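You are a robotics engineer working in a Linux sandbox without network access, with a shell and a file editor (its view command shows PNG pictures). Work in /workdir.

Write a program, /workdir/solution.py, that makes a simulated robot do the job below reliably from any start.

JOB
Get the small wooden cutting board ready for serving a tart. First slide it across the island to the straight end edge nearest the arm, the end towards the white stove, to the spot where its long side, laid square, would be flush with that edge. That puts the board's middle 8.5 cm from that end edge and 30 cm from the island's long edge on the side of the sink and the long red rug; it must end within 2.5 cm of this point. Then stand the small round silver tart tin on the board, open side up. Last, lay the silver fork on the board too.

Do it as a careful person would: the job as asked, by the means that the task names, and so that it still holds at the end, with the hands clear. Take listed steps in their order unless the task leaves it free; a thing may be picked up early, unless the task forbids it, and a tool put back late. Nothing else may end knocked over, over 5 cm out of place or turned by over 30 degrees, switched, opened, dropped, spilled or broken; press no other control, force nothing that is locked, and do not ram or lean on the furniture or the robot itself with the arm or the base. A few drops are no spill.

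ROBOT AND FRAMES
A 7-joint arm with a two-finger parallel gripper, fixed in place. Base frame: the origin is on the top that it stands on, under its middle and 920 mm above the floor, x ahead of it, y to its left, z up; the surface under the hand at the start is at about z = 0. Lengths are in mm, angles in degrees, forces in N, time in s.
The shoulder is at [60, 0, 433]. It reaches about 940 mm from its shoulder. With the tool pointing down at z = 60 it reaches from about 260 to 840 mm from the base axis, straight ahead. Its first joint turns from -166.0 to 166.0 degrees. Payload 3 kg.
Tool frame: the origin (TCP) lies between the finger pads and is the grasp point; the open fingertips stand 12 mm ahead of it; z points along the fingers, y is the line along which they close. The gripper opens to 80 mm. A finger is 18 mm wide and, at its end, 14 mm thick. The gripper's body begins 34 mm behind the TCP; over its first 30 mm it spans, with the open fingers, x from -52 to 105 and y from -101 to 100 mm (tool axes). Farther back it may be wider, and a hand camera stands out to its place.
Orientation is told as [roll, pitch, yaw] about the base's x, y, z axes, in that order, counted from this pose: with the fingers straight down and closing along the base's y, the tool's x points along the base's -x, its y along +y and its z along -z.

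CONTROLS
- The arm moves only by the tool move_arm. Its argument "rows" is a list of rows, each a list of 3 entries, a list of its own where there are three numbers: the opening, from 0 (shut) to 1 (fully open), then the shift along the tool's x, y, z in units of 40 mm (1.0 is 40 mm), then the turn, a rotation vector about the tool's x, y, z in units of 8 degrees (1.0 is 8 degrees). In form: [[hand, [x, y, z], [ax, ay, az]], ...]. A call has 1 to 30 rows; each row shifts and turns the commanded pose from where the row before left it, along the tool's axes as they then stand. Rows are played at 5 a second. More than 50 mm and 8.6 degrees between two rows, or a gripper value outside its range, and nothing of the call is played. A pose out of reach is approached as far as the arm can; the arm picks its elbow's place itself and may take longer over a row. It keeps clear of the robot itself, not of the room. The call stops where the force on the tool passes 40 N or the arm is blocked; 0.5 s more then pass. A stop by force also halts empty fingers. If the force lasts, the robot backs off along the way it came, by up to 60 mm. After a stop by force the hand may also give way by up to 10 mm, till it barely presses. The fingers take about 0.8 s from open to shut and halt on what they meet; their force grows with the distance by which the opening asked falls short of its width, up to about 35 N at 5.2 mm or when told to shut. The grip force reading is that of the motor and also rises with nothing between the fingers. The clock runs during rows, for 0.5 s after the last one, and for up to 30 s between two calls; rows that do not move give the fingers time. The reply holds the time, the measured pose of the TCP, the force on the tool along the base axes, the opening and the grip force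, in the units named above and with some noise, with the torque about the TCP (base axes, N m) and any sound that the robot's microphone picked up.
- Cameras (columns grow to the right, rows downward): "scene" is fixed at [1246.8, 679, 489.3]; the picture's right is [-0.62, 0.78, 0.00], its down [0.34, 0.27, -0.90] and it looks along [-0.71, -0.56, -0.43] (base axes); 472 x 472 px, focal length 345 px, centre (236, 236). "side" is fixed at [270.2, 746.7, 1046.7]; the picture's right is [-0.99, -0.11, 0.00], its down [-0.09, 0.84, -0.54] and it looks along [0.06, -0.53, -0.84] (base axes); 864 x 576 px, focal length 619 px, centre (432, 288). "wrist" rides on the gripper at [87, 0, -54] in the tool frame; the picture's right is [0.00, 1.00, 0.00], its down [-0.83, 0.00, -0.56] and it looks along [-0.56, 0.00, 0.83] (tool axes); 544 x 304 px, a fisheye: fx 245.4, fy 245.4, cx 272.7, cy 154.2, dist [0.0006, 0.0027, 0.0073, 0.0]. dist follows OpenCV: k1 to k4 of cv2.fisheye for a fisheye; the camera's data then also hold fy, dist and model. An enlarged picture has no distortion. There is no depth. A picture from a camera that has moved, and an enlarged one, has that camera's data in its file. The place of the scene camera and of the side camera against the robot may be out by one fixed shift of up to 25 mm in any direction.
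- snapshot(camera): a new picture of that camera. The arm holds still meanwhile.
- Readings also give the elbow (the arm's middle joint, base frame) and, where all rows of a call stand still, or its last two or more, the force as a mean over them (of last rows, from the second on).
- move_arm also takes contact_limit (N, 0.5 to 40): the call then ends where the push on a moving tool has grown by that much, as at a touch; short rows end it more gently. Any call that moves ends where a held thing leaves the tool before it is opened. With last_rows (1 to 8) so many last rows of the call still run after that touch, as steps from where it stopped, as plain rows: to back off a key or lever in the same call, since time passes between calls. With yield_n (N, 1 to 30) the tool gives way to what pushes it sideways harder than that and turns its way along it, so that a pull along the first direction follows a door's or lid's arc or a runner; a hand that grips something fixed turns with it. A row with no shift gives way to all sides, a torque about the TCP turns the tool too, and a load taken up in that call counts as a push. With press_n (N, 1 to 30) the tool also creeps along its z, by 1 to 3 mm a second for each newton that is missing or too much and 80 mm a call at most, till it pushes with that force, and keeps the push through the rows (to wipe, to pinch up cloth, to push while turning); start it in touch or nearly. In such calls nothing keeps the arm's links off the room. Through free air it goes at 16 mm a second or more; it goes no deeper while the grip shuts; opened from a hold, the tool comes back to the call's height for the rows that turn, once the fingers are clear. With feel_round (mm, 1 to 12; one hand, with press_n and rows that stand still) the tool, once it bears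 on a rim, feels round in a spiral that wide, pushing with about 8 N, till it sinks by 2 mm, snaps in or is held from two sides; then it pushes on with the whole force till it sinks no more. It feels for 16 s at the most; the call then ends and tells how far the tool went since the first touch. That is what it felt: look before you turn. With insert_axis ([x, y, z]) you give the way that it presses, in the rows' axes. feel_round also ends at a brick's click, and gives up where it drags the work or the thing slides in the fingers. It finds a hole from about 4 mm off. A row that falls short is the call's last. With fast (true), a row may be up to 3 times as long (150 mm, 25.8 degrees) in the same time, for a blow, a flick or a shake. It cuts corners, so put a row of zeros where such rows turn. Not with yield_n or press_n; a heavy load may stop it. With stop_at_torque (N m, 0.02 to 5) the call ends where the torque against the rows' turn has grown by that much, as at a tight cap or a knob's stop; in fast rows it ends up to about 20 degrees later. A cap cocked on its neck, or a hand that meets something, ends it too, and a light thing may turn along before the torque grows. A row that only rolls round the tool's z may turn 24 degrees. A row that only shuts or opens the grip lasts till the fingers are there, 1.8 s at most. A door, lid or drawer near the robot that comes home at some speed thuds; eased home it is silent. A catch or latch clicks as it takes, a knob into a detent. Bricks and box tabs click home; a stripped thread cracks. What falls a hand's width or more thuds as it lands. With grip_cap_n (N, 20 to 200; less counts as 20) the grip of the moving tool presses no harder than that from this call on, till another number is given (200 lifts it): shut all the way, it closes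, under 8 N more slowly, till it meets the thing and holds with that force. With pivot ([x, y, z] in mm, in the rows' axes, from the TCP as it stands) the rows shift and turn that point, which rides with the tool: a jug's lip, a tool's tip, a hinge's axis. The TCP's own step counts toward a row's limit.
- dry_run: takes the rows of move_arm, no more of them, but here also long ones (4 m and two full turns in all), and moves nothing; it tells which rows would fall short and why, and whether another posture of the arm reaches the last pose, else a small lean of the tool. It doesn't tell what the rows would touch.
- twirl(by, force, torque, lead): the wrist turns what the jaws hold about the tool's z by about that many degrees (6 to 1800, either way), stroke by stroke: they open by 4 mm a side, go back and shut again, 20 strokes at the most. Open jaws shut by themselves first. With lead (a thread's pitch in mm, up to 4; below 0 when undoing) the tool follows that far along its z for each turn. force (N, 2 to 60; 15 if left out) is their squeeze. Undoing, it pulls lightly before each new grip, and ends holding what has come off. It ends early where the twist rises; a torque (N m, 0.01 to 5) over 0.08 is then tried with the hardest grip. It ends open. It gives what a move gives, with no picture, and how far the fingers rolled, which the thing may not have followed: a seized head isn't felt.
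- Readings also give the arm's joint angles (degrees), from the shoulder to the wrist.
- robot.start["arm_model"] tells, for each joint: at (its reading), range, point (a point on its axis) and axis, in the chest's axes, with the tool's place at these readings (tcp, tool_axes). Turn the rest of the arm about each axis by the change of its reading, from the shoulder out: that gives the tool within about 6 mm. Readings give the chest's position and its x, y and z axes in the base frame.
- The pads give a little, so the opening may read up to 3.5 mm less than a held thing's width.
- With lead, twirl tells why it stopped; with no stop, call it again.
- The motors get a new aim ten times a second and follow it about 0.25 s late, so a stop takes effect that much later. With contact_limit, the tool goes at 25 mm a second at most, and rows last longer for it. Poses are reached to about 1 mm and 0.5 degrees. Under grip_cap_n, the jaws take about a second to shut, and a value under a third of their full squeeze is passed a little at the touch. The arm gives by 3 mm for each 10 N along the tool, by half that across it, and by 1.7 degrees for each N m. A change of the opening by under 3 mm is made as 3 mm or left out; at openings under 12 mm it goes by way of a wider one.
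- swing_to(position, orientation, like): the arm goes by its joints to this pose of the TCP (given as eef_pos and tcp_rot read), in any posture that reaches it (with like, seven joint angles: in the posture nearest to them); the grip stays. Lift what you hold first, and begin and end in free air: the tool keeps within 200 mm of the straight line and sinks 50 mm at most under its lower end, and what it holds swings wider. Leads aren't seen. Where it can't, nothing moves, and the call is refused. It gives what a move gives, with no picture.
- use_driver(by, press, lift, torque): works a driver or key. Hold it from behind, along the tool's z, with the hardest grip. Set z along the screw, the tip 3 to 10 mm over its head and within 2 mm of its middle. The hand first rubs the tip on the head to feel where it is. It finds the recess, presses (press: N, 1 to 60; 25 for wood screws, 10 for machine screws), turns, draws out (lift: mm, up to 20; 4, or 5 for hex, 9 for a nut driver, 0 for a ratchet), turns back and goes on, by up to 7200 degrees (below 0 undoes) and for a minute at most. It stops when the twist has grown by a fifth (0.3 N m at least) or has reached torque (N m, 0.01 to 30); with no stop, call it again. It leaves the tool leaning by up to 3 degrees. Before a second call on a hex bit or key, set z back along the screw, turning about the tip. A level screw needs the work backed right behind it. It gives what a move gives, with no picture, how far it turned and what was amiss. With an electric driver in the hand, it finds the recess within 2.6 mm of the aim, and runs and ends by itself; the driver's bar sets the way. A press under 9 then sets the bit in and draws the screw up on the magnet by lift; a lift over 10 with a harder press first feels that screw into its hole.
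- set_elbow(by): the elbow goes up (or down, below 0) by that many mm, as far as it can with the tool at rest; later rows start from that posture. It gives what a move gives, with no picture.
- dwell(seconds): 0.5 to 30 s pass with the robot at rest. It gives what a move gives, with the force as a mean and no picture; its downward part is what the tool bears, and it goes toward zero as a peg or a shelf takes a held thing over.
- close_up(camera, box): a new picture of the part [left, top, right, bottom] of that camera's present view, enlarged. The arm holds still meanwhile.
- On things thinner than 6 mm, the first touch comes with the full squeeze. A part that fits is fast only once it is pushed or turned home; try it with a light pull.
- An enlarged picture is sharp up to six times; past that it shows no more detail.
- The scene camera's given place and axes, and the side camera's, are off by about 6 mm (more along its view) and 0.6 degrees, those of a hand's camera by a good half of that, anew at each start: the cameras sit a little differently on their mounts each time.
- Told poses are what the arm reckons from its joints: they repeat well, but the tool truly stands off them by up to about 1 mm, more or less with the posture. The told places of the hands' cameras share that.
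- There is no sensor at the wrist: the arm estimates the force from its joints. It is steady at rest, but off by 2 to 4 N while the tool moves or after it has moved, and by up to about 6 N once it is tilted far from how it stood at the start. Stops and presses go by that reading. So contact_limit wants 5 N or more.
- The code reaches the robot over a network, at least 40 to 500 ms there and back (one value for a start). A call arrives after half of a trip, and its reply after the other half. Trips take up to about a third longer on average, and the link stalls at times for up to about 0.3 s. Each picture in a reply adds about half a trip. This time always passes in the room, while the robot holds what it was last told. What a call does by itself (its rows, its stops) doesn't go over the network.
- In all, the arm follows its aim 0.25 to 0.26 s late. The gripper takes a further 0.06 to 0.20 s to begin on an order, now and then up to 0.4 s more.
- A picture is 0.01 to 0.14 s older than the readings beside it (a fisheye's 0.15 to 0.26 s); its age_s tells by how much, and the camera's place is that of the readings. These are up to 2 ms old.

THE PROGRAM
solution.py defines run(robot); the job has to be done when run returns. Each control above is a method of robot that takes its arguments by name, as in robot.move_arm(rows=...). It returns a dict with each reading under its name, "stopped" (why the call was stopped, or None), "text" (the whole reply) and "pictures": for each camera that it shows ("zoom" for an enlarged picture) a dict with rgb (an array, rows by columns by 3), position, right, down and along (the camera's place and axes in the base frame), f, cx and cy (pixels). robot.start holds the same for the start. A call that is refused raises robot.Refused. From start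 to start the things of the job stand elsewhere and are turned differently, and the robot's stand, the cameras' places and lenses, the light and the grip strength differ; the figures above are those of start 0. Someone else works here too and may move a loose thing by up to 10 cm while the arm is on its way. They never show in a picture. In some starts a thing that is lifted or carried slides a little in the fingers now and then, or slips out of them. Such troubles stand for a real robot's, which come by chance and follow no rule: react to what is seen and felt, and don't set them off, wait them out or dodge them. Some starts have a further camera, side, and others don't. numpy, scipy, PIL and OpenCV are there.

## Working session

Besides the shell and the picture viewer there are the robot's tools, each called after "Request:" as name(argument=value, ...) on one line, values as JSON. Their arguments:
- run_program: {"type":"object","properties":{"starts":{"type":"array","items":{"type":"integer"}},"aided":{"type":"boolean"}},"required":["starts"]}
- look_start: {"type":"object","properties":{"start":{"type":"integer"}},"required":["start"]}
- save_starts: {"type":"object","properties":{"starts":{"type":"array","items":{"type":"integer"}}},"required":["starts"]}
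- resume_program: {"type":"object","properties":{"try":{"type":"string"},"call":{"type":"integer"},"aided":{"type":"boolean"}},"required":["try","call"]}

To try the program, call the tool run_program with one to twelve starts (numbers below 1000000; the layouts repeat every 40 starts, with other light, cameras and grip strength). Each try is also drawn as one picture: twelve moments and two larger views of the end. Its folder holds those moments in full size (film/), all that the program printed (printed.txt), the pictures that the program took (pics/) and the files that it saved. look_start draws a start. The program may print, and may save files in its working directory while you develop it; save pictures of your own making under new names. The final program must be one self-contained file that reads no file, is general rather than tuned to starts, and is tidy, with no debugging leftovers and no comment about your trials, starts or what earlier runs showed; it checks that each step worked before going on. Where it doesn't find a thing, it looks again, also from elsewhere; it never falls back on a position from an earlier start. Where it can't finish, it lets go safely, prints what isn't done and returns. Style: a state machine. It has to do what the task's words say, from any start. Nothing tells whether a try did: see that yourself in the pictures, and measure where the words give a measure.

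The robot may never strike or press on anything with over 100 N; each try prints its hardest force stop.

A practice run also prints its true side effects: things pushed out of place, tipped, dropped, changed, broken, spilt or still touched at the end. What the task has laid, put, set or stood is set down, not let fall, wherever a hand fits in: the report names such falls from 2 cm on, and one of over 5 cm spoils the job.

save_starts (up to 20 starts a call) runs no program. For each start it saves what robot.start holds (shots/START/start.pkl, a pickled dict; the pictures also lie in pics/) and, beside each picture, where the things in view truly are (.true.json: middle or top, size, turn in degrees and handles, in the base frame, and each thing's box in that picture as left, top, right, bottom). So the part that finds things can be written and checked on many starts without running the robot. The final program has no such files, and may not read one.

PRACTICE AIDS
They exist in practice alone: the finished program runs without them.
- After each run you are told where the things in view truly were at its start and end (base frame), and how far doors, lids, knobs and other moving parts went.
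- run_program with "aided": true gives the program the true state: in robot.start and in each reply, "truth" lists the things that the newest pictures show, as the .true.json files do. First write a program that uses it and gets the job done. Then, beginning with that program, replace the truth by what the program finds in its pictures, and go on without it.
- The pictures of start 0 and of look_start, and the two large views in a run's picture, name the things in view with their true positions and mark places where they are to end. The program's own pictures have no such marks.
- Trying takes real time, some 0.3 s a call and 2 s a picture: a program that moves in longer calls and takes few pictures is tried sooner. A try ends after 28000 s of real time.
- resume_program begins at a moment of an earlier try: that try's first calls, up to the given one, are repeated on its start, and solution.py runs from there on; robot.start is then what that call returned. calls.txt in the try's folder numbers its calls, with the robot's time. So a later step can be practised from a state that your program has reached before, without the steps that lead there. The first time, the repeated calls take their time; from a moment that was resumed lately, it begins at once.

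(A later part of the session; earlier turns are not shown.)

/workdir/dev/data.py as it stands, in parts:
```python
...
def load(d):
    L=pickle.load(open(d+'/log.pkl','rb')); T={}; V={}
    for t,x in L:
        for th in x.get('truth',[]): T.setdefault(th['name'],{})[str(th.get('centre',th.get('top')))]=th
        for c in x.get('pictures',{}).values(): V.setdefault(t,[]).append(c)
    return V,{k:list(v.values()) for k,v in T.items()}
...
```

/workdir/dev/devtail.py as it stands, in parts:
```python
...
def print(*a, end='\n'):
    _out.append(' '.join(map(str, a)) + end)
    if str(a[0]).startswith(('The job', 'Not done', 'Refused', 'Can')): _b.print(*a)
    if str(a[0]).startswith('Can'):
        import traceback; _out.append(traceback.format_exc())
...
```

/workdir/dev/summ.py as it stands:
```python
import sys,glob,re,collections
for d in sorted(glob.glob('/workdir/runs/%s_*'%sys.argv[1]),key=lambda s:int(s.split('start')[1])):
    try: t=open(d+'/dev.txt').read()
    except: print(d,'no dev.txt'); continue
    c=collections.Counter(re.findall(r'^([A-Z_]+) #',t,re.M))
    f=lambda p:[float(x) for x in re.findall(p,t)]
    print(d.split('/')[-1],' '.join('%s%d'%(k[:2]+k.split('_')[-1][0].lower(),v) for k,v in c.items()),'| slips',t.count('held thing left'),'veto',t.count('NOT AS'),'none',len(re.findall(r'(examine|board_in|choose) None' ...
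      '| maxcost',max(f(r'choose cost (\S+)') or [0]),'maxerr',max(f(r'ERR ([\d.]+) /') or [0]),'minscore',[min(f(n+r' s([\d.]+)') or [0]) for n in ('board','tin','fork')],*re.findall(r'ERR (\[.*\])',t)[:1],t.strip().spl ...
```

Request:
run_program(starts=[70,30,71,111,150,110,190,230], aided=true)

```text
start 70: the program ran to its end; ended at 167 s after 96 calls; force stops 0; side effects: none; picture: runs/028_start70/film.png
truly, at the start (base frame, mm): bread board middle [182.0, 390.0, 11.0], turned -45.0 degrees; island end top [389.0, 92.0, 0.0], turned -45.0 degrees; tart tin middle [835.0, -36.0, 12.0], turned 117.0 degrees; silver fork middle [887.0, -135.0, 5.0], turned 42.0 degrees; dish cloth middle [469.0, 170.0, 1.0], its own corners [[304.0, 161.0, 1.0], [472.0, 8.0, 1.0], [627.0, 177.0, 1.0], [459.0, 330.0, 1.0]], 100% lying open; wooden spoon middle [672.0, 64.0, 4.0], turned 40.0 degrees; walnut middle [591.0, -119.0, 13.0], turned -58.0 degrees; walnut middle [789.0, 65.0, 13.0], turned -52.0 degrees; walnut middle [867.0, 115.0, 13.0], turned -46.0 degrees
truly, at the end (base frame, mm): bread board middle [469.0, 569.0, 11.0], turned -45.0 degrees; island end top [389.0, 92.0, 0.0], turned -45.0 degrees; tart tin middle [447.0, 612.0, 34.0], turned -168.0 degrees; silver fork middle [430.0, 531.0, 27.0], turned 136.0 degrees; dish cloth middle [469.0, 170.0, 1.0], its own corners [[304.0, 161.0, 1.0], [472.0, 8.0, 1.0], [627.0, 177.0, 1.0], [459.0, 330.0, 1.0]], 100% lying open
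truly, parts that move: second island drawer slides from 0 (shut) to 390 (open) mm: 0 at the start, 0 to 0 on the way, 0 at the end
The job is done.

start 30: the program ran to its end; ended at 197 s after 113 calls; force stops 0; side effects: none; picture: runs/028_start30/film.png
truly, at the start (base frame, mm): bread board middle [182.0, 390.0, 11.0], turned -45.0 degrees; island end top [389.0, 92.0, 0.0], turned -45.0 degrees; tart tin middle [835.0, -36.0, 12.0], turned 117.0 degrees; silver fork middle [887.0, -135.0, 5.0], turned 42.0 degrees; dish cloth middle [469.0, 170.0, 1.0], its own corners [[304.0, 161.0, 1.0], [472.0, 8.0, 1.0], [627.0, 177.0, 1.0], [459.0, 330.0, 1.0]], 100% lying open; wooden spoon middle [672.0, 64.0, 4.0], turned 40.0 degrees; walnut middle [789.0, 65.0, 13.0], turned -52.0 degrees; walnut middle [591.0, -119.0, 13.0], turned -58.0 degrees
truly, at the end (base frame, mm): bread board middle [469.0, 571.0, 11.0], turned -45.0 degrees; island end top [389.0, 92.0, 0.0], turned -45.0 degrees; tart tin middle [451.0, 612.0, 34.0], turned -175.0 degrees; silver fork middle [430.0, 534.0, 27.0], turned 135.0 degrees; dish cloth middle [469.0, 170.0, 1.0], its own corners [[304.0, 161.0, 1.0], [472.0, 8.0, 1.0], [627.0, 177.0, 1.0], [459.0, 330.0, 1.0]], 100% lying open
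truly, parts that move: top island drawer slides from 0 (shut) to 390 (open) mm: 0 at the start, 0 to 0 on the way, 0 at the end; second island drawer slides from 0 (shut) to 390 (open) mm: 0 at the start, 0 to 0 on the way, 0 at the end
The job is done.

start 71: the program ran to its end; ended at 175 s after 105 calls; force stops 0; side effects: none; picture: runs/028_start71/film.png
truly, at the start (base frame, mm): bread board middle [49.0, 380.0, 11.0], turned -45.0 degrees; island end top [354.0, 127.0, 0.0], turned -45.0 degrees; tart tin middle [730.0, -12.0, 12.0], turned -153.0 degrees; silver fork middle [899.0, -70.0, 5.0], turned 33.0 degrees; walnut middle [556.0, -84.0, 13.0], turned -58.0 degrees; silver soup spoon middle [672.0, -177.0, 4.0], turned -40.0 degrees; cake plate middle [504.0, -277.0, 17.0], turned -45.0 degrees; cake plate middle [504.0, -277.0, 10.0], turned -45.0 degrees; wooden spoon middle [636.0, 99.0, 4.0], turned 40.0 degrees; walnut middle [754.0, 101.0, 13.0], turned -52.0 degrees; dish cloth middle [434.0, 206.0, 1.0], its own corners [[268.0, 196.0, 1.0], [436.0, 44.0, 1.0], [591.0, 212.0, 1.0], [423.0, 365.0, 1.0]], 100% lying open; knob middle [149.0, -205.0, 275.0], turned -45.0 degrees; walnut middle [831.0, 151.0, 13.0], turned -46.0 degrees; kitchen roll middle [149.0, -205.0, 125.0], turned -45.0 degrees
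truly, at the end (base frame, mm): bread board middle [429.0, 607.0, 11.0], turned -40.0 degrees; island end top [354.0, 127.0, 0.0], turned -45.0 degrees; tart tin middle [406.0, 654.0, 34.0], turned -98.0 degrees; silver fork middle [397.0, 566.0, 27.0], turned 140.0 degrees; dish cloth middle [434.0, 206.0, 1.0], its own corners [[268.0, 196.0, 1.0], [436.0, 44.0, 1.0], [591.0, 212.0, 1.0], [423.0, 365.0, 1.0]], 100% lying open
truly, parts that move: top island drawer slides from 0 (shut) to 390 (open) mm: 0 at the start, 0 to 0 on the way, 0 at the end; bowl drawer slides from 0 (shut) to 390 (open) mm: 0 at the start, 0 to 0 on the way, 0 at the end; second island drawer slides from 0 (shut) to 390 (open) mm: 0 at the start, 0 to 0 on the way, 0 at the end
The job is done.

start 111: the program ran to its end; ended at 227 s after 104 calls; force stops 0; side effects: none; picture: runs/028_start111/film.png
truly, at the start (base frame, mm): bread board middle [49.0, 380.0, 11.0], turned -45.0 degrees; island end top [354.0, 127.0, 0.0], turned -45.0 degrees; tart tin middle [730.0, -12.0, 12.0], turned -153.0 degrees; silver fork middle [899.0, -71.0, 5.0], turned 33.0 degrees; dish cloth middle [434.0, 205.0, 1.0], its own corners [[268.0, 196.0, 1.0], [436.0, 43.0, 1.0], [592.0, 212.0, 1.0], [424.0, 365.0, 1.0]], 100% lying open; wooden spoon middle [636.0, 99.0, 4.0], turned 40.0 degrees; walnut middle [754.0, 101.0, 13.0], turned -52.0 degrees; walnut middle [831.0, 150.0, 13.0], turned -46.0 degrees; walnut middle [556.0, -84.0, 13.0], turned -58.0 degrees
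truly, at the end (base frame, mm): bread board middle [434.0, 605.0, 11.0], turned -45.0 degrees; island end top [354.0, 127.0, 0.0], turned -45.0 degrees; tart tin middle [421.0, 649.0, 34.0], turned -101.0 degrees; silver fork middle [400.0, 565.0, 27.0], turned 135.0 degrees; dish cloth middle [434.0, 205.0, 1.0], its own corners [[268.0, 196.0, 1.0], [436.0, 43.0, 1.0], [592.0, 212.0, 1.0], [424.0, 365.0, 1.0]], 100% lying open
truly, parts that move: top island drawer slides from 0 (shut) to 390 (open) mm: 0 at the start, 0 to 0 on the way, 0 at the end; bowl drawer slides from 0 (shut) to 390 (open) mm: 0 at the start, 0 to 0 on the way, 0 at the end; second island drawer slides from 0 (shut) to 390 (open) mm: 0 at the start, 0 to 0 on the way, 0 at the end
The job is done.

start 150: the program ran to its end; ended at 171 s after 98 calls; force stops 0; side effects: none; picture: runs/028_start150/film.png
truly, at the start (base frame, mm): bread board middle [182.0, 390.0, 11.0], turned -45.0 degrees; island end top [389.0, 92.0, 0.0], turned -45.0 degrees; tart tin middle [835.0, -36.0, 12.0], turned 117.0 degrees; silver fork middle [887.0, -135.0, 5.0], turned 42.0 degrees; dish cloth middle [469.0, 170.0, 1.0], its own corners [[304.0, 161.0, 1.0], [472.0, 8.0, 1.0], [627.0, 177.0, 1.0], [459.0, 330.0, 1.0]], 100% lying open; top island drawer middle [160.0, 406.0, -174.0], slid to 0.0 (shut 0.0, open 390.0)
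truly, at the end (base frame, mm): bread board middle [469.0, 569.0, 11.0], turned -45.0 degrees; island end top [389.0, 92.0, 0.0], turned -45.0 degrees; tart tin middle [451.0, 608.0, 34.0], turned -171.0 degrees; silver fork middle [432.0, 532.0, 27.0], turned 135.0 degrees; dish cloth middle [469.0, 170.0, 1.0], its own corners [[304.0, 161.0, 1.0], [472.0, 8.0, 1.0], [627.0, 177.0, 1.0], [459.0, 330.0, 1.0]], 100% lying open
truly, parts that move: top island drawer slides from 0 (shut) to 390 (open) mm: 0 at the start, 0 to 0 on the way, 0 at the end; second island drawer slides from 0 (shut) to 390 (open) mm: 0 at the start, 0 to 0 on the way, 0 at the end
The job is done.

start 110: the program ran to its end; ended at 303 s after 154 calls; force stops 1, the hardest at 40 N; side effects: prep walnut was pushed out of place; prep wooden spoon was pushed out of place; picture: runs/028_start110/film.png
truly, at the start (base frame, mm): bread board middle [182.0, 390.0, 11.0], turned -45.0 degrees; island end top [389.0, 92.0, 0.0], turned -45.0 degrees; tart tin middle [835.0, -36.0, 12.0], turned 117.0 degrees; silver fork middle [887.0, -135.0, 5.0], turned 42.0 degrees; dish cloth middle [469.0, 170.0, 1.0], its own corners [[304.0, 161.0, 1.0], [472.0, 8.0, 1.0], [627.0, 177.0, 1.0], [459.0, 330.0, 1.0]], 100% lying open
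truly, at the end (base frame, mm): bread board middle [466.0, 572.0, 11.0], turned -45.0 degrees; island end top [389.0, 92.0, 0.0], turned -45.0 degrees; tart tin middle [447.0, 612.0, 34.0], turned -171.0 degrees; silver fork middle [430.0, 531.0, 27.0], turned 135.0 degrees; walnut middle [646.0, 249.0, 13.0], turned -127.0 degrees; dish cloth middle [469.0, 170.0, 1.0], its own corners [[304.0, 161.0, 1.0], [472.0, 8.0, 1.0], [609.0, 183.0, 1.0], [459.0, 330.0, 1.0]], 100% lying open; wooden spoon middle [617.0, 196.0, 4.0], turned 88.0 degrees
truly, parts that move: top island drawer slides from 0 (shut) to 390 (open) mm: 0 at the start, 0 to 0 on the way, 0 at the end; second island drawer slides from 0 (shut) to 390 (open) mm: 0 at the start, 0 to 0 on the way, 0 at the end
The job is done.

start 190: the program ran to its end; ended at 170 s after 93 calls; force stops 0; side effects: none; picture: runs/028_start190/film.png
truly, at the start (base frame, mm): bread board middle [182.0, 390.0, 11.0], turned -45.0 degrees; island end top [389.0, 92.0, 0.0], turned -45.0 degrees; tart tin middle [835.0, -36.0, 12.0], turned 117.0 degrees; silver fork middle [887.0, -135.0, 5.0], turned 42.0 degrees; walnut middle [591.0, -119.0, 13.0], turned -58.0 degrees; wooden spoon middle [672.0, 64.0, 4.0], turned 40.0 degrees; dish cloth middle [469.0, 170.0, 1.0], its own corners [[304.0, 161.0, 1.0], [472.0, 8.0, 1.0], [627.0, 177.0, 1.0], [459.0, 330.0, 1.0]], 100% lying open; walnut middle [789.0, 65.0, 13.0], turned -52.0 degrees; silver soup spoon middle [707.0, -212.0, 4.0], turned -40.0 degrees; cake plate middle [539.0, -313.0, 17.0], turned -45.0 degrees; cake plate middle [539.0, -312.0, 10.0], turned -45.0 degrees; walnut middle [867.0, 115.0, 13.0], turned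 -46.0 degrees; knob middle [184.0, -240.0, 275.0], turned -45.0 degrees; kitchen roll middle [184.0, -240.0, 125.0], turned -45.0 degrees
truly, at the end (base frame, mm): bread board middle [467.0, 569.0, 11.0], turned -45.0 degrees; island end top [389.0, 92.0, 0.0], turned -45.0 degrees; tart tin middle [448.0, 609.0, 34.0], turned -173.0 degrees; silver fork middle [433.0, 529.0, 27.0], turned 135.0 degrees; dish cloth middle [469.0, 170.0, 1.0], its own corners [[304.0, 161.0, 1.0], [472.0, 8.0, 1.0], [627.0, 177.0, 1.0], [459.0, 330.0, 1.0]], 100% lying open
truly, parts that move: top island drawer slides from 0 (shut) to 390 (open) mm: 0 at the start, 0 to 0 on the way, 0 at the end; second island drawer slides from 0 (shut) to 390 (open) mm: 0 at the start, 0 to 0 on the way, 0 at the end
The job is done.

start 230: the program ran to its end; ended at 218 s after 131 calls; force stops 0; side effects: none; picture: runs/028_start230/film.png
truly, at the start (base frame, mm): bread board middle [182.0, 390.0, 11.0], turned -45.0 degrees; island end top [389.0, 92.0, 0.0], turned -45.0 degrees; tart tin middle [835.0, -36.0, 12.0], turned 117.0 degrees; silver fork middle [887.0, -135.0, 5.0], turned 42.0 degrees; dish cloth middle [469.0, 170.0, 1.0], its own corners [[304.0, 161.0, 1.0], [472.0, 8.0, 1.0], [627.0, 177.0, 1.0], [459.0, 330.0, 1.0]], 100% lying open; top island drawer middle [160.0, 406.0, -174.0], slid to 0.0 (shut 0.0, open 390.0); wooden spoon middle [672.0, 64.0, 4.0], turned 40.0 degrees
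truly, at the end (base frame, mm): bread board middle [469.0, 569.0, 11.0], turned -45.0 degrees; island end top [389.0, 92.0, 0.0], turned -45.0 degrees; tart tin middle [452.0, 608.0, 34.0], turned -176.0 degrees; silver fork middle [445.0, 521.0, 27.0], turned 135.0 degrees; dish cloth middle [469.0, 170.0, 1.0], its own corners [[304.0, 161.0, 1.0], [472.0, 8.0, 1.0], [627.0, 177.0, 1.0], [459.0, 330.0, 1.0]], 100% lying open
truly, parts that move: top island drawer slides from 0 (shut) to 390 (open) mm: 0 at the start, 0 to 0 on the way, 0 at the end; second island drawer slides from 0 (shut) to 390 (open) mm: 0 at the start, 0 to 0 on the way, 0 at the end
The job is done.
```

```bash
cd /workdir; python dev/summ.py 028; cut -c1-220 runs/028_start110/dev.txt; cat dev/trace.py
```

```text
028_start30 SUs1 FIb7 SLb3 FIt6 PIu3 CAc2 SEd2 | slips 0 veto 1 none 0 dry 0 movefail 0 otherstops 0 | maxcost 45.8 maxerr 3.7 minscore [0.58, 0.86, 0.69] [-1.   1.9  0. ] The job is done. end t=196 calls 113
028_start70 SUs1 FIb5 SLb2 FIt5 PIu2 CAc2 SEd2 | slips 0 veto 0 none 0 dry 0 movefail 0 otherstops 0 | maxcost 47.9 maxerr 2.9 minscore [0.77, 0.84, 0.39] [0.9 0.5 0. ] The job is done. end t=166 calls 96
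028_start71 SUs1 FIb7 SLb3 FIt5 PIu2 CAc2 SEd2 | slips 0 veto 1 none 0 dry 0 movefail 0 otherstops 0 | maxcost 21.5 maxerr 3.9 minscore [0.7, 0.84, 0.76] [-1.7  1.3  0. ] The job is done. end t=174 calls 105
028_start110 SUs1 FIb8 SLb3 FIt10 PIu5 CAc4 SEd2 | slips 2 veto 0 none 0 dry 0 movefail 0 otherstops 1 | maxcost 54.4 maxerr 2.8 minscore [0.69, 0.88, 0.64] [ 1.6 -0.7  0. ] The job is done. end t=301 calls 154
028_start111 SUs1 FIb5 SLb2 FIt6 PIu3 CAc2 SEd2 | slips 0 veto 1 none 0 dry 0 movefail 0 otherstops 0 | maxcost 20.9 maxerr 5.1 minscore [0.75, 0.85, 0.65] [-2.6  1.3  0. ] The job is done. end t=224 calls 104
028_start150 SUs1 FIb5 SLb2 FIt5 PIu2 CAc2 SEd2 | slips 0 veto 0 none 0 dry 0 movefail 0 otherstops 0 | maxcost 51.0 maxerr 3.4 minscore [0.78, 0.89, 0.7] [-1.3  1.3  0. ] The job is done. end t=169 calls 98
028_start190 SUs1 FIb5 SLb2 FIt5 PIu2 CAc2 SEd2 | slips 0 veto 0 none 0 dry 0 movefail 0 otherstops 0 | maxcost 51.4 maxerr 3.9 minscore [0.78, 0.88, 0.64] [-0.5  1.1  0. ] The job is done. end t=169 calls 93
028_start230 SUs1 FIb6 SLb2 FIt9 PIu5 CAc3 SEd2 | slips 1 veto 2 none 0 dry 0 movefail 0 otherstops 0 | maxcost 50.6 maxerr 2.8 minscore [0.77, 0.88, 0.59] [0.6 0.7 0. ] The job is done. end t=216 calls 131
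SURVEY #0 t=0
      swing -> [-47.0, -13.0, -3.0, 134.0, -0.0, 74.0, 0.0] miss [-0.4 -0.2  0.1] t 9.7 None
      swing -> [59.0, -13.0, 11.0, 134.0, 2.0, 74.0, -2.0] miss [-0.2  0.1  0.4] t 23.4 None
   board_in bread board s0.73 at [-75, -330, 0] yaw 0 ERR 2.8 / -0.1 (tilt 0)
   mount [ 0.   4.9  5.3 -0.1  0.2 -0.3] wood 0.25 goal [470. 567.   0.] -45.1 ERR [ 1.6 -0.7  0. ]
FIND_BOARD #16 t=33
   board_in bread board s0.72 at [-78, -330, 0] yaw 0 ERR 1.0 / -0.1 (tilt 0)
SLIDE_BOARD #18 t=40
   choose cost 0.0 (best 0.0) att [  0.   0. -28.] strain 0.0 [ 0.  0. 34.]
   feel 0.2 q [71, 38, -1, 145, -15, -3, 39]
FIND_BOARD #26 t=59
   board_in bread board s0.69 at [-13, -44, 0] yaw -6 ERR 1.9 / -0.5 (tilt 0)
SLIDE_BOARD #28 t=62
   choose cost -0.6 (best -0.6) att [  0.   0. -18.] strain 0.0 [ -0. -25.  34.]
   feel 0.1 q [49, 55, 7, 99, -13, 27, 26]
FIND_BOARD #36 t=77
   board_in bread board s0.70 at [2, -4, 0] yaw -1 ERR 1.7 / 0.6 (tilt 0)
FIND_THING #38 t=80
   examine tart tin s0.89 at [684, -169, 0] yaw 0 ERR 1.7 / 0.0 (tilt 0) 0
PICK_UP #51 t=103
   choose cost 0.2 (best 0.2) att [ 21.  -7. -20.] strain 0.0 gripcost 0.0
   feel -0.7 q [-11, 76, 4, 60, 26, 42, -4]
   grip 0 gap 5.3 force 23.0
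CARRY #56 t=115
   via [[558.0, -220.0], [280.0, -60.0]]
   choose cost 0.0 (best 0.0) att [ 22.  -9. -21.] strain 0.0 [-45.  18.  22.]
SET_DOWN #60 t=127
   feel 0.6 q [36, 64, 19, 84, 14, 29, -2]
   grip 22 gap 21.4 force 0.0
FIND_BOARD #68 t=140
   board_in bread board s0.69 at [1, -4, 0] yaw -2 ERR 1.6 / 0.4 (tilt 0)
FIND_THING #70 t=143
   examine tart tin s0.89 at [-40, 12, 22] yaw 0 ERR 1.7 / 0.0 (tilt 0) 0
FIND_THING #73 t=146
   examine silver fork s0.74 at [791, -200, 0] yaw 86 ERR 1.1 / -0.6 (tilt 0) 0
PICK_UP #77 t=155
   choose cost 49.2 (best 49.2) att [ 10. -23.  23.] strain 1.6 gripcost 37.5
   feel 0.0 q [-17, 83, 9, 53, 9, 22, -37]
   grip 0 gap 0.0 force 17.2
   grip 30 gap 29.9 force 0.0
FIND_THING #85 t=173
   examine silver fork s0.64 at [798, -206, 0] yaw 83 ERR 0.9 / -0.8 (tilt 0) 35
PICK_UP #88 t=176
   choose cost 54.4 (best 54.4) att [ 14. -20.  35.] strain 7.9 gripcost 18.8
   feel 0.1 q [-20, 86, 13, 48, 8, 29, -51]
   grip 0 gap 12.9 force 23.0
CARRY #93 t=188
   via [[555.0, -260.0], [318.0, -60.0]]
   choose cost 2.7 (best 2.7) att [25. -4. 82.] strain 0.0 [ -0. -52.  22.]
      #96 move_arm stopped: stopped in row 6: the held thing left the tool; the commanded pose is now the measured one | z 66.3 F [-0.4, 2.3, 2.0] gap 0.0 []
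   MOVE FAILED [557. 395.  66.] [458. 499.  69.] [-0.6, 60.4, 35.8, 102.4, -13.3, 28.0, -88.5]
   grip 30 gap 29.9 force 0.0
FIND_BOARD #98 t=201
   board_in bread board s0.73 at [-21, 1, 0] yaw -1 ERR 1.8 / -0.4 (tilt 0)
SLIDE_BOARD #100 t=205
   choose cost 0.1 (best 0.1) att [ 0.  0. 17.] strain 0.0 [  0. -25.  34.]
      #104 move_arm stopped: stopped in row 3: the force on the tool passed its limit at 40 N (the readings are from after the stop); the c | z 34.2 F [-0.6, 0.8, 2.9] gap 80.0 []
   feel 0.2 q [42, 62, 16, 86, -24, 35, -4]
FIND_BOARD #109 t=221
   board_in bread board s0.70 at [-6, -2, 0] yaw 0 ERR 2.1 / -0.1 (tilt 0)
FIND_THING #111 t=224
   examine tart tin s0.88 at [-48, 14, 22] yaw 0 ERR 1.8 / 0.0 (tilt 0) 0
FIND_THING #114 t=226
   examine silver fork s0.77 at [218, -39, 0] yaw 162 ERR 1.0 / 1.7 (tilt 4) 0
PICK_UP #117 t=231
   choose cost 0.9 (best 0.9) att [ 0.  0. 82.] strain 0.0 gripcost 0.0
   feel 0.1 q [17, 63, 18, 90, -32, 32, -64]
   grip 0 gap 10.8 force 23.0
CARRY #122 t=245
   via [[161.0, -60.0], [125.0, -60.0]]
   choose cost 0.0 (best 0.0) att [ 0.  0. 81.] strain 0.0 [  0. -52.  22.]
      #124 move_arm stopped: stopped in row 4: the held thing left the tool; the commanded pose is now the measured one | z 66.4 F [1.5, -0.3, 0.4] gap 0.0 []
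   MOVE FAILED [594. 376.  66.] [438. 523.  66.] [15.4, 55.2, 20.7, 96.0, -30.8, 34.8, -63.9]
   grip 30 gap 29.9 force 0.0
FIND_BOARD #126 t=251
   board_in bread board s0.70 at [-6, -2, 0] yaw 0 ERR 2.1 / -0.1 (tilt 0)
FIND_THING #128 t=254
   examine tart tin s0.89 at [-48, 14, 22] yaw 0 ERR 1.9 / 0.0 (tilt 0) 0
FIND_THING #131 t=257
   examine silver fork s0.80 at [222, -41, 0] yaw 162 ERR 0.5 / 1.0 (tilt 4) 0
PICK_UP #134 t=262
   choose cost 0.9 (best 0.9) att [ 0.  0. 83.] strain 0.0 gripcost 0.0
   feel 0.1 q [16, 63, 19, 90, -32, 32, -64]
   grip 0 gap 10.8 force 22.6
CARRY #139 t=276
   via [[164.0, -60.0], [127.0, -60.0]]
   choose cost 0.0 (best 0.0) att [ 0.  0. 81.] strain 0.0 [  0. -52.  22.]
SET_DOWN #141 t=280
   feel 0.1 q [32, 60, 23, 95, -37, 33, -59]
   grip 30 gap 30.4 force 0.1
FIND_BOARD #146 t=290
   board_in bread board s0.69 at [-6, -2, 0] yaw 0 ERR 2.1 / -0.1 (tilt 0)
FIND_THING #148 t=294
   examine tart tin s0.88 at [-48, 14, 22] yaw 0 ERR 1.9 / 0.0 (tilt 0) 0
FIND_THING #151 t=297
   examine silver fork s0.86 at [-4, -55, 22] yaw 180 ERR 2.4 / -0.1 (tilt 0) 0
The job is done.
end t=301 calls 154
import sys,pickle,numpy as np
d,name=sys.argv[1:3]; lo,hi=(int(x) for x in sys.argv[3:5])
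L,m,g=pickle.load(open(d+'/log.pkl','rb'))
for i,(n,k,x) in enumerate(L):
    if lo<=i<=hi and n!='dry_run':
        t=[t for t in x.get('truth',[]) if t['name']==name]; t=t and (t[0]['centre'],t[0]['yaw'],t[0].get('tilt'))
        if 'eef_pos' not in x: print(i,n,t); continue
        print(i,len(k.get('rows',[])),*['%s=%s'%(a[:5],b) for a,b in k.items() if a not in('rows','camera')],'t',x.get('t'),np.round(x['eef_pos'],1).tolist(),np.round(x['tcp_rot']).astype(int).tolist(),'F',x['wrist_force'],'gap',x['finger_gap'],t or '', *[l for l in x['text'].split('\n') if 'hear' in l or 'sound' in l])
```

View /workdir/runs/028_start110/film.png

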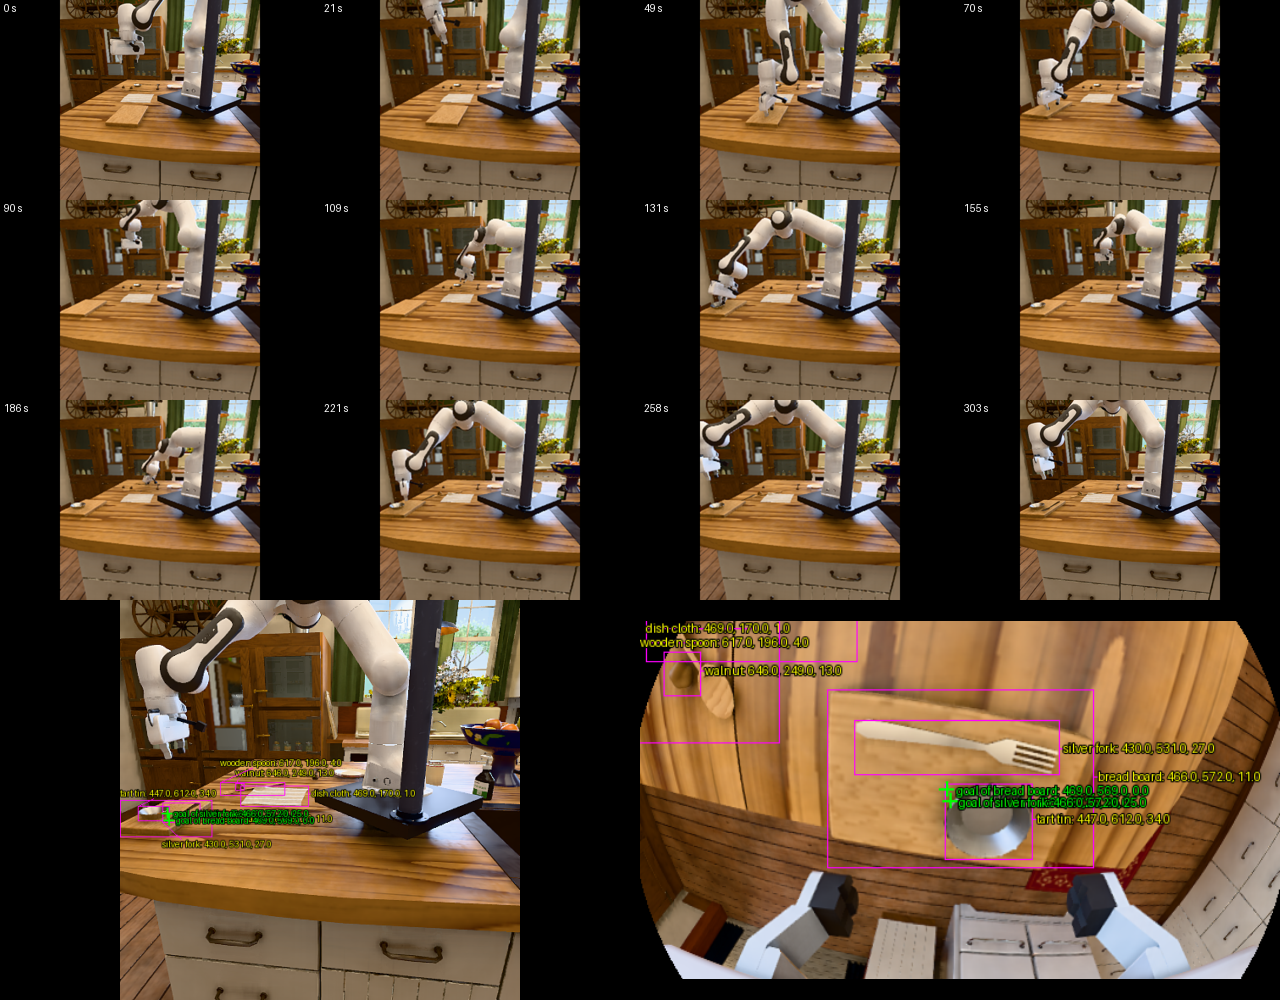

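```bash
cd /workdir; python dev/trace.py runs/028_start110 'silver fork' 74 100 | cut -c1-260; echo; python dev/trace.py runs/028_start110 'wooden spoon' 86 100 | cut -c1-260; ls runs/028_start110/pics | tr '\n' ' '; ls runs/028_start110/film; sed -n 70,100p runs/028_start110/calls.txt | cut -c1-150
```

```text
74 25 t 153.9 [845.9, -126.7, 234.7] [0, -4, -9] F [-1.3, 0.4, 0.6] gap 80.0 ([887.0, -135.0, 5.0], 42.0, 0)
75 3 t 155.3 [841.1, -128.1, 231.2] [0, -4, -10] F [-1.0, 1.2, 1.7] gap 80.0 ([887.0, -135.0, 5.0], 42.0, 0)
76 snapshot ([887.0, -135.0, 5.0], 42.0, 0)
77 close_up ([887.0, -135.0, 5.0], 42.0, 0)
79 9 t 161.2 [842.6, -163.0, 44.9] [0, -25, 12] F [-1.7, 0.1, 2.0] gap 34.3 ([887.0, -135.0, 5.0], 42.0, 0)
80 snapshot ([887.0, -135.0, 5.0], 42.0, 0)
81 17 conta=6.0 t 165.7 [853.7, -160.2, 14.7] [0, -25, 12] F [-1.2, 0.2, 2.5] gap 34.0 ([887.0, -135.0, 5.0], 42.0, 0)
82 3 t 167.6 [854.4, -160.9, 17.5] [0, -25, 12] F [-0.3, 1.2, 6.3] gap 0.0 ([888.0, -136.0, 5.0], 34.0, 0)
83 3 t 169.9 [854.2, -160.9, 17.6] [0, -25, 12] F [0.9, 0.9, 1.4] gap 29.9 ([887.0, -144.0, 5.0], 39.0, 0)
84 5 t 171.7 [832.5, -164.8, 60.3] [0, -25, 12] F [-0.3, -0.3, 1.3] gap 29.9 ([887.0, -144.0, 5.0], 39.0, 0)
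85 3 t 173.2 [833.9, -164.5, 62.2] [0, -25, 12] F [-1.8, -0.3, 0.9] gap 29.9 ([887.0, -144.0, 5.0], 39.0, 0)
86 9 t 175.9 [842.6, -121.8, 229.1] [0, -2, 26] F [-1.9, 0.7, 0.5] gap 79.4 ([887.0, -144.0, 5.0], 39.0, 0)
87 snapshot ([887.0, -144.0, 5.0], 39.0, 0)
88 close_up ([887.0, -144.0, 5.0], 39.0, 0)
90 9 t 181.6 [842.4, -174.0, 45.4] [0, -25, 24] F [-2.3, 0.1, 1.7] gap 34.3 ([887.0, -144.0, 5.0], 39.0, 0)
91 snapshot ([887.0, -144.0, 5.0], 39.0, 0)
92 17 conta=6.0 t 186.1 [853.1, -168.8, 14.8] [0, -25, 23] F [-1.5, 0.3, 3.6] gap 34.3 ([887.0, -144.0, 5.0], 39.0, 0)
93 3 t 188.0 [853.1, -168.9, 15.4] [0, -25, 23] F [-0.5, -1.0, 3.9] gap 12.9 ([893.0, -153.0, 5.0], 22.0, 0)
95 30 t 195.3 [649.9, 299.0, 66.2] [0, -25, 109] F [-0.9, 0.3, 3.1] gap 12.4 ([640.0, 333.0, 38.0], 107.0, 24)
96 14 t 197.2 [557.0, 395.0, 66.3] [0, -25, 121] F [-0.4, 2.3, 2.0] gap 0.0 ([588.0, 396.0, 8.0], 117.0, 4)
97 3 t 199.1 [556.5, 394.9, 65.9] [0, -25, 121] F [-0.7, 1.5, 1.9] gap 29.9 ([588.0, 396.0, 8.0], 117.0, 4)
98 5 t 201.0 [567.5, 376.9, 111.9] [0, -25, 121] F [-0.8, 2.1, 1.2] gap 29.9 ([588.0, 396.0, 8.0], 117.0, 4)
99 14 t 204.6 [448.1, 538.0, 317.7] [0, 5, 54] F [0.5, 0.7, 1.7] gap 80.0 ([588.0, 396.0, 8.0], 117.0, 4)
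100 snapshot ([588.0, 396.0, 8.0], 117.0, 4)

86 9 t 175.9 [842.6, -121.8, 229.1] [0, -2, 26] F [-1.9, 0.7, 0.5] gap 79.4 ([672.0, 64.0, 4.0], 40.0, 0)
87 snapshot ([672.0, 64.0, 4.0], 40.0, 0)
88 close_up ([672.0, 64.0, 4.0], 40.0, 0)
90 9 t 181.6 [842.4, -174.0, 45.4] [0, -25, 24] F [-2.3, 0.1, 1.7] gap 34.3 ([672.0, 64.0, 4.0], 40.0, 0)
91 snapshot ([672.0, 64.0, 4.0], 40.0, 0)
92 17 conta=6.0 t 186.1 [853.1, -168.8, 14.8] [0, -25, 23] F [-1.5, 0.3, 3.6] gap 34.3 ([672.0, 64.0, 4.0], 40.0, 0)
93 3 t 188.0 [853.1, -168.9, 15.4] [0, -25, 23] F [-0.5, -1.0, 3.9] gap 12.9 ([672.0, 64.0, 4.0], 40.0, 0)
95 30 t 195.3 [649.9, 299.0, 66.2] [0, -25, 109] F [-0.9, 0.3, 3.1] gap 12.4 ([617.0, 196.0, 4.0], 88.0, 0)
96 14 t 197.2 [557.0, 395.0, 66.3] [0, -25, 121] F [-0.4, 2.3, 2.0] gap 0.0 ([617.0, 196.0, 4.0], 88.0, 0)
97 3 t 199.1 [556.5, 394.9, 65.9] [0, -25, 121] F [-0.7, 1.5, 1.9] gap 29.9 ([617.0, 196.0, 4.0], 88.0, 0)
98 5 t 201.0 [567.5, 376.9, 111.9] [0, -25, 121] F [-0.8, 2.1, 1.2] gap 29.9 ([617.0, 196.0, 4.0], 88.0, 0)
99 14 t 204.6 [448.1, 538.0, 317.7] [0, 5, 54] F [0.5, 0.7, 1.7] gap 80.0 
100 snapshot []
000_scene.json 000_scene.png 000_side.json 000_side.png 000_wrist.json 000_wrist.png 005_wrist.json 005_wrist.png 008_wrist.json 008_wrist.png 010_wrist.json 010_wrist.png 014_wrist.json 014_wrist.png 018_wrist.json 018_wrist.png 020_wrist.json 020_wrist.png 023_wrist.json 023_wrist.png 028_wrist.json 028_wrist.png 036_wrist.json 036_wrist.png 041_wrist.json 041_wrist.png 048_wrist.json 048_wrist.png 051_wrist.json 051_wrist.png 053_wrist.json 053_wrist.png 056_wrist.json 056_wrist.png 058_wrist.json 058_wrist.png 061_wrist.json 061_wrist.png 064_wrist.json 064_wrist.png 065_zoom.json 065_zoom.png 069_wrist.json 069_wrist.png 078_wrist.json 078_wrist.png 089_wrist.json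 089_wrist.png 091_wrist.json 091_wrist.png 093_zoom.json 093_zoom.png 097_wrist.json 097_wrist.png 098_zoom.json 098_zoom.png 101_wrist.json 101_wrist.png 110_wrist.json 110_wrist.png 111_zoom.json 111_zoom.png 114_wrist.json 114_wrist.png 125_wrist.json 125_wrist.png 131_wrist.json 131_wrist.png 138_wrist.json 138_wrist.png 140_wrist.json 140_wrist.png 141_zoom.json 141_zoom.png 143_wrist.json 143_wrist.png 144_zoom.json 144_zoom.png 148_wrist.json 148_wrist.png 157_wrist.json 157_wrist.png 159_wrist.json 159_wrist.png 160_zoom.json 160_zoom.png 163_wrist.json 163_wrist.png 164_zoom.json 164_zoom.png 167_wrist.json 167_wrist.png 173_wrist.json 173_wrist.png 180_wrist.json 180_wrist.png 182_wrist.json 182_wrist.png 183_zoom.json 183_zoom.png 185_wrist.json 185_wrist.png 186_zoom.json 186_zoom.png 00_0s.png
01_21s.png
02_49s.png
03_70s.png
04_90s.png
05_109s.png
06_131s.png
07_155s.png
08_186s.png
09_221s.png
10_258s.png
11_303s.png
70 143.6 s snapshot
71 146.2 s move_arm
72 146.6 s snapshot
73 147.3 s close_up
74 153.9 s move_arm
75 155.3 s move_arm
76 155.7 s snapshot
77 157.2 s close_up
78 158.0 s dry_run
79 161.2 s move_arm
80 161.6 s snapshot
81 165.7 s move_arm
82 167.6 s move_arm
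83 169.9 s move_arm
84 171.7 s move_arm
85 173.2 s move_arm
86 175.9 s move_arm
87 176.2 s snapshot
88 177.8 s close_up
89 178.5 s dry_run
90 181.6 s move_arm
91 181.9 s snapshot
92 186.1 s move_arm
93 188.0 s move_arm
94 188.5 s dry_run
95 195.3 s move_arm
96 197.2 s move_arm
97 199.1 s move_arm
98 201.0 s move_arm
99 204.6 s move_arm
100 205.0 s snapshot
```

```bash
cd /workdir; cat > dev/droop.py <<'E'
import glob,pickle,numpy as np,sys
rows=[]
for d in sorted(glob.glob('runs/*/log.pkl')):
    try: L,m,g=pickle.load(open(d,'rb'))
    except Exception as e: continue
    cur=None
    for i,(n,k,x) in enumerate(L):
        if n!='move_arm' or 'truth' not in x or 'eef_pos' not in x: continue
        t=[t for t in x['truth'] if t['name']=='silver fork']
        if not t: continue
        t=t[0]; p=np.array(x['eef_pos']); c=np.array(t['centre'])
        shut=k['rows'][-1][0]==0 and 3<x['finger_gap']<17 and np.linalg.norm((p-c)[:2])<80
        if shut:
            a=np.radians(t['yaw']); al=(p-c)[:2]@[np.cos(a),np.sin(a)]
            if cur is None: cur=dict(d=d.split('/')[1],i=i,al=al,gap=x['finger_gap'],F=x['gripper_force'],rot=x['tcp_rot'],tr=[]); rows.append(cur)
            cur['tr'].append((round(al),t.get('tilt'),round(p[2]),round(c[2])))
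        else: cur=None
print(len(rows))
for r in rows:
    mt=max(t[1] or 0 for t in r['tr']); dal=max(abs(t[0]-r['al']) for t in r['tr'])
    if mt>4 or dal>4 or abs(r['al'])>28: print(r['d'],r['i'],'al %.0f gap %.1f F %.0f'%(r['al'],r['gap'],r['F']),np.round(r['rot'][:2]),r['tr'][:5])
E
python dev/droop.py
```

```text
122
012_start12 70 al -16 gap 10.4 F 23 [  0. -20.] [(-16, 0, 14, 5), (-14, 3, 63, 51), (-11, 7, 73, 60), (-11, 7, 72, 59), (-11, 0, 38, 27)]
012_start5 99 al -16 gap 10.4 F 40 [ 0. -5.] [(-16, 0, 13, 5), (-12, 2, 56, 47), (-12, 2, 68, 59), (-12, 2, 71, 61), (-12, 0, 35, 27)]
013_start12 84 al -17 gap 10.4 F 23 [  0. -20.] [(-17, 0, 14, 5), (-15, 3, 69, 57), (-13, 8, 74, 60), (-13, 0, 38, 27)]
013_start2 131 al -12 gap 9.9 F 44 [0. 0.] [(-12, 0, 13, 5), (-10, 3, 65, 56), (-5, 7, 69, 59), (-5, 7, 70, 60), (-4, 0, 34, 26)]
013_start6 45 al 28 gap 5.1 F 39 [23. -0.] [(28, 0, 27, 5)]
013_start6 68 al -13 gap 9.9 F 39 [ 0. -5.] [(-13, 0, 13, 5), (-13, 1, 66, 58), (-11, 15, 70, 57), (-12, 0, 35, 27)]
013_start8 124 al -14 gap 10.1 F 37 [0. 0.] [(-14, 0, 12, 5), (-13, 5, 65, 55), (-14, 5, 66, 56), (-13, 6, 70, 60), (-13, 0, 34, 27)]
014_start19 72 al -16 gap 10.6 F 26 [-0. -0.] [(-16, 0, 12, 5), (-16, 0, 68, 60), (-12, 5, 73, 63), (-12, 5, 70, 60), (-12, 0, 35, 27)]
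016_start55 122 al -16 gap 10.6 F 25 [0. 0.] [(-16, 5, 12, 9)]
017_start46 158 al -30 gap 12.2 F 29 [-0. -0.] [(-30, 17, 34, 27), (-29, 17, 70, 62), (-30, 8, 34, 33)]
017_start49 137 al 9 gap 7.6 F 31 [ 0. -0.] [(9, 8, 20, 11)]
017_start49 173 al -7 gap 9.8 F 31 [0. 0.] [(-7, 11, 25, 22), (-8, 11, 70, 67), (-8, 2, 34, 28)]
017_start59 196 al 7 gap 9.0 F 25 [0. 0.] [(7, 14, 12, 21), (7, 14, 70, 78), (7, 14, 34, 43)]
019_start131 89 al -13 gap 10.1 F 43 [ 0. -0.] [(-13, 0, 12, 5), (-9, 3, 68, 60), (-9, 2, 68, 60), (-9, 2, 66, 58), (-9, 2, 66, 58)]
022_start37 89 al -16 gap 10.1 F 39 [ 0. -5.] [(-16, 0, 13, 5), (-11, 7, 69, 57), (-11, 7, 70, 59), (-11, 8, 67, 56), (-11, 8, 67, 56)]
023_start110 99 al -40 gap 12.4 F 22 [  0. -30.] [(-40, 0, 16, 5)]
023_start110 116 al -42 gap 12.7 F 23 [ -0. -25.] [(-42, 0, 15, 5)]
023_start30 88 al -40 gap 12.4 F 43 [  0. -25.] [(-40, 0, 15, 5), (-40, 0, 68, 57), (-40, 0, 68, 58), (-40, 0, 68, 58), (-40, 0, 37, 27)]
023_start70 161 al -44 gap 13.0 F 40 [  0. -25.] [(-44, 0, 15, 5)]
023_start71 104 al -38 gap 12.2 F 34 [ -0. -25.] [(-38, 0, 16, 5), (-36, 4, 69, 56), (-37, 4, 69, 55), (-37, 4, 69, 55), (-37, 0, 38, 27)]
023_start73 69 al -44 gap 12.7 F 41 [ 0. 30.] [(-44, 1, 15, 5), (-42, 4, 68, 54), (-41, 4, 68, 54), (-42, 4, 68, 54), (-42, 0, 37, 27)]
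023_start78 78 al -14 gap 10.1 F 35 [-0. -5.] [(-14, 0, 13, 5), (-8, 3, 66, 57), (-6, 8, 67, 56), (-6, 8, 67, 56), (-6, 8, 67, 56)]
025_start150 94 al -42 gap 12.5 F 33 [  0. -30.] [(-42, 0, 15, 5), (-41, 5, 68, 54), (-41, 5, 68, 53), (-41, 5, 68, 54), (-41, 0, 38, 27)]
025_start190 78 al -41 gap 12.2 F 32 [ -0. -30.] [(-41, 0, 16, 5), (-41, 1, 69, 58), (-40, 3, 70, 56), (-40, 4, 69, 55), (-40, 4, 69, 55)]
025_start230 79 al -41 gap 12.3 F 39 [ -0. -30.] [(-41, 0, 15, 5), (-36, 8, 71, 54), (-37, 8, 70, 54), (-37, 8, 70, 54), (-36, 0, 37, 27)]
025_start63 112 al -14 gap 10.4 F 24 [-0.  0.] [(-14, 0, 12, 5), (-10, 5, 65, 55), (-8, 7, 65, 54), (-8, 7, 66, 55), (-8, 7, 66, 55)]
025_start64 126 al -13 gap 10.2 F 27 [-0.  0.] [(-13, 0, 13, 5), (-7, 5, 66, 56), (-4, 7, 67, 56), (-4, 7, 66, 55), (-4, 7, 66, 55)]
025_start67 69 al -14 gap 10.1 F 35 [0. 0.] [(-14, 0, 13, 5), (-9, 4, 65, 55), (-9, 4, 64, 54), (-9, 4, 67, 57), (-9, 4, 67, 57)]
028_start110 93 al -43 gap 12.9 F 23 [  0. -25.] [(-43, 0, 15, 5), (-35, 24, 66, 38)]
028_start110 139 al -15 gap 10.8 F 23 [-0.  0.] [(-15, 4, 12, 8), (-13, 7, 66, 61), (-13, 7, 66, 61), (-12, 4, 34, 30)]
028_start150 82 al -40 gap 12.3 F 34 [ -0. -30.] [(-40, 0, 15, 5), (-40, 0, 69, 58), (-40, 0, 69, 58), (-40, 0, 69, 58), (-40, 0, 38, 27)]
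028_start190 76 al -40 gap 12.2 F 32 [ -0. -30.] [(-40, 0, 16, 5), (-40, 0, 68, 57), (-39, 6, 69, 54), (-39, 6, 69, 54), (-39, 6, 69, 54)]
028_start230 79 al -42 gap 12.4 F 39 [  0. -30.] [(-42, 0, 15, 5)]
028_start30 96 al -41 gap 12.4 F 43 [  0. -25.] [(-41, 0, 15, 5), (-41, 0, 67, 56), (-41, 0, 66, 56), (-41, 0, 70, 59), (-42, 0, 69, 58)]
028_start70 79 al -44 gap 13.0 F 40 [ -0. -25.] [(-44, 1, 15, 5), (-45, 1, 71, 61), (-42, 3, 73, 60), (-42, 3, 68, 55), (-42, 3, 68, 55)]
028_start71 88 al -40 gap 12.3 F 34 [ -0. -25.] [(-40, 1, 16, 5), (-36, 9, 68, 51), (-35, 14, 68, 47), (-35, 14, 69, 48), (-35, 14, 69, 48)]
```

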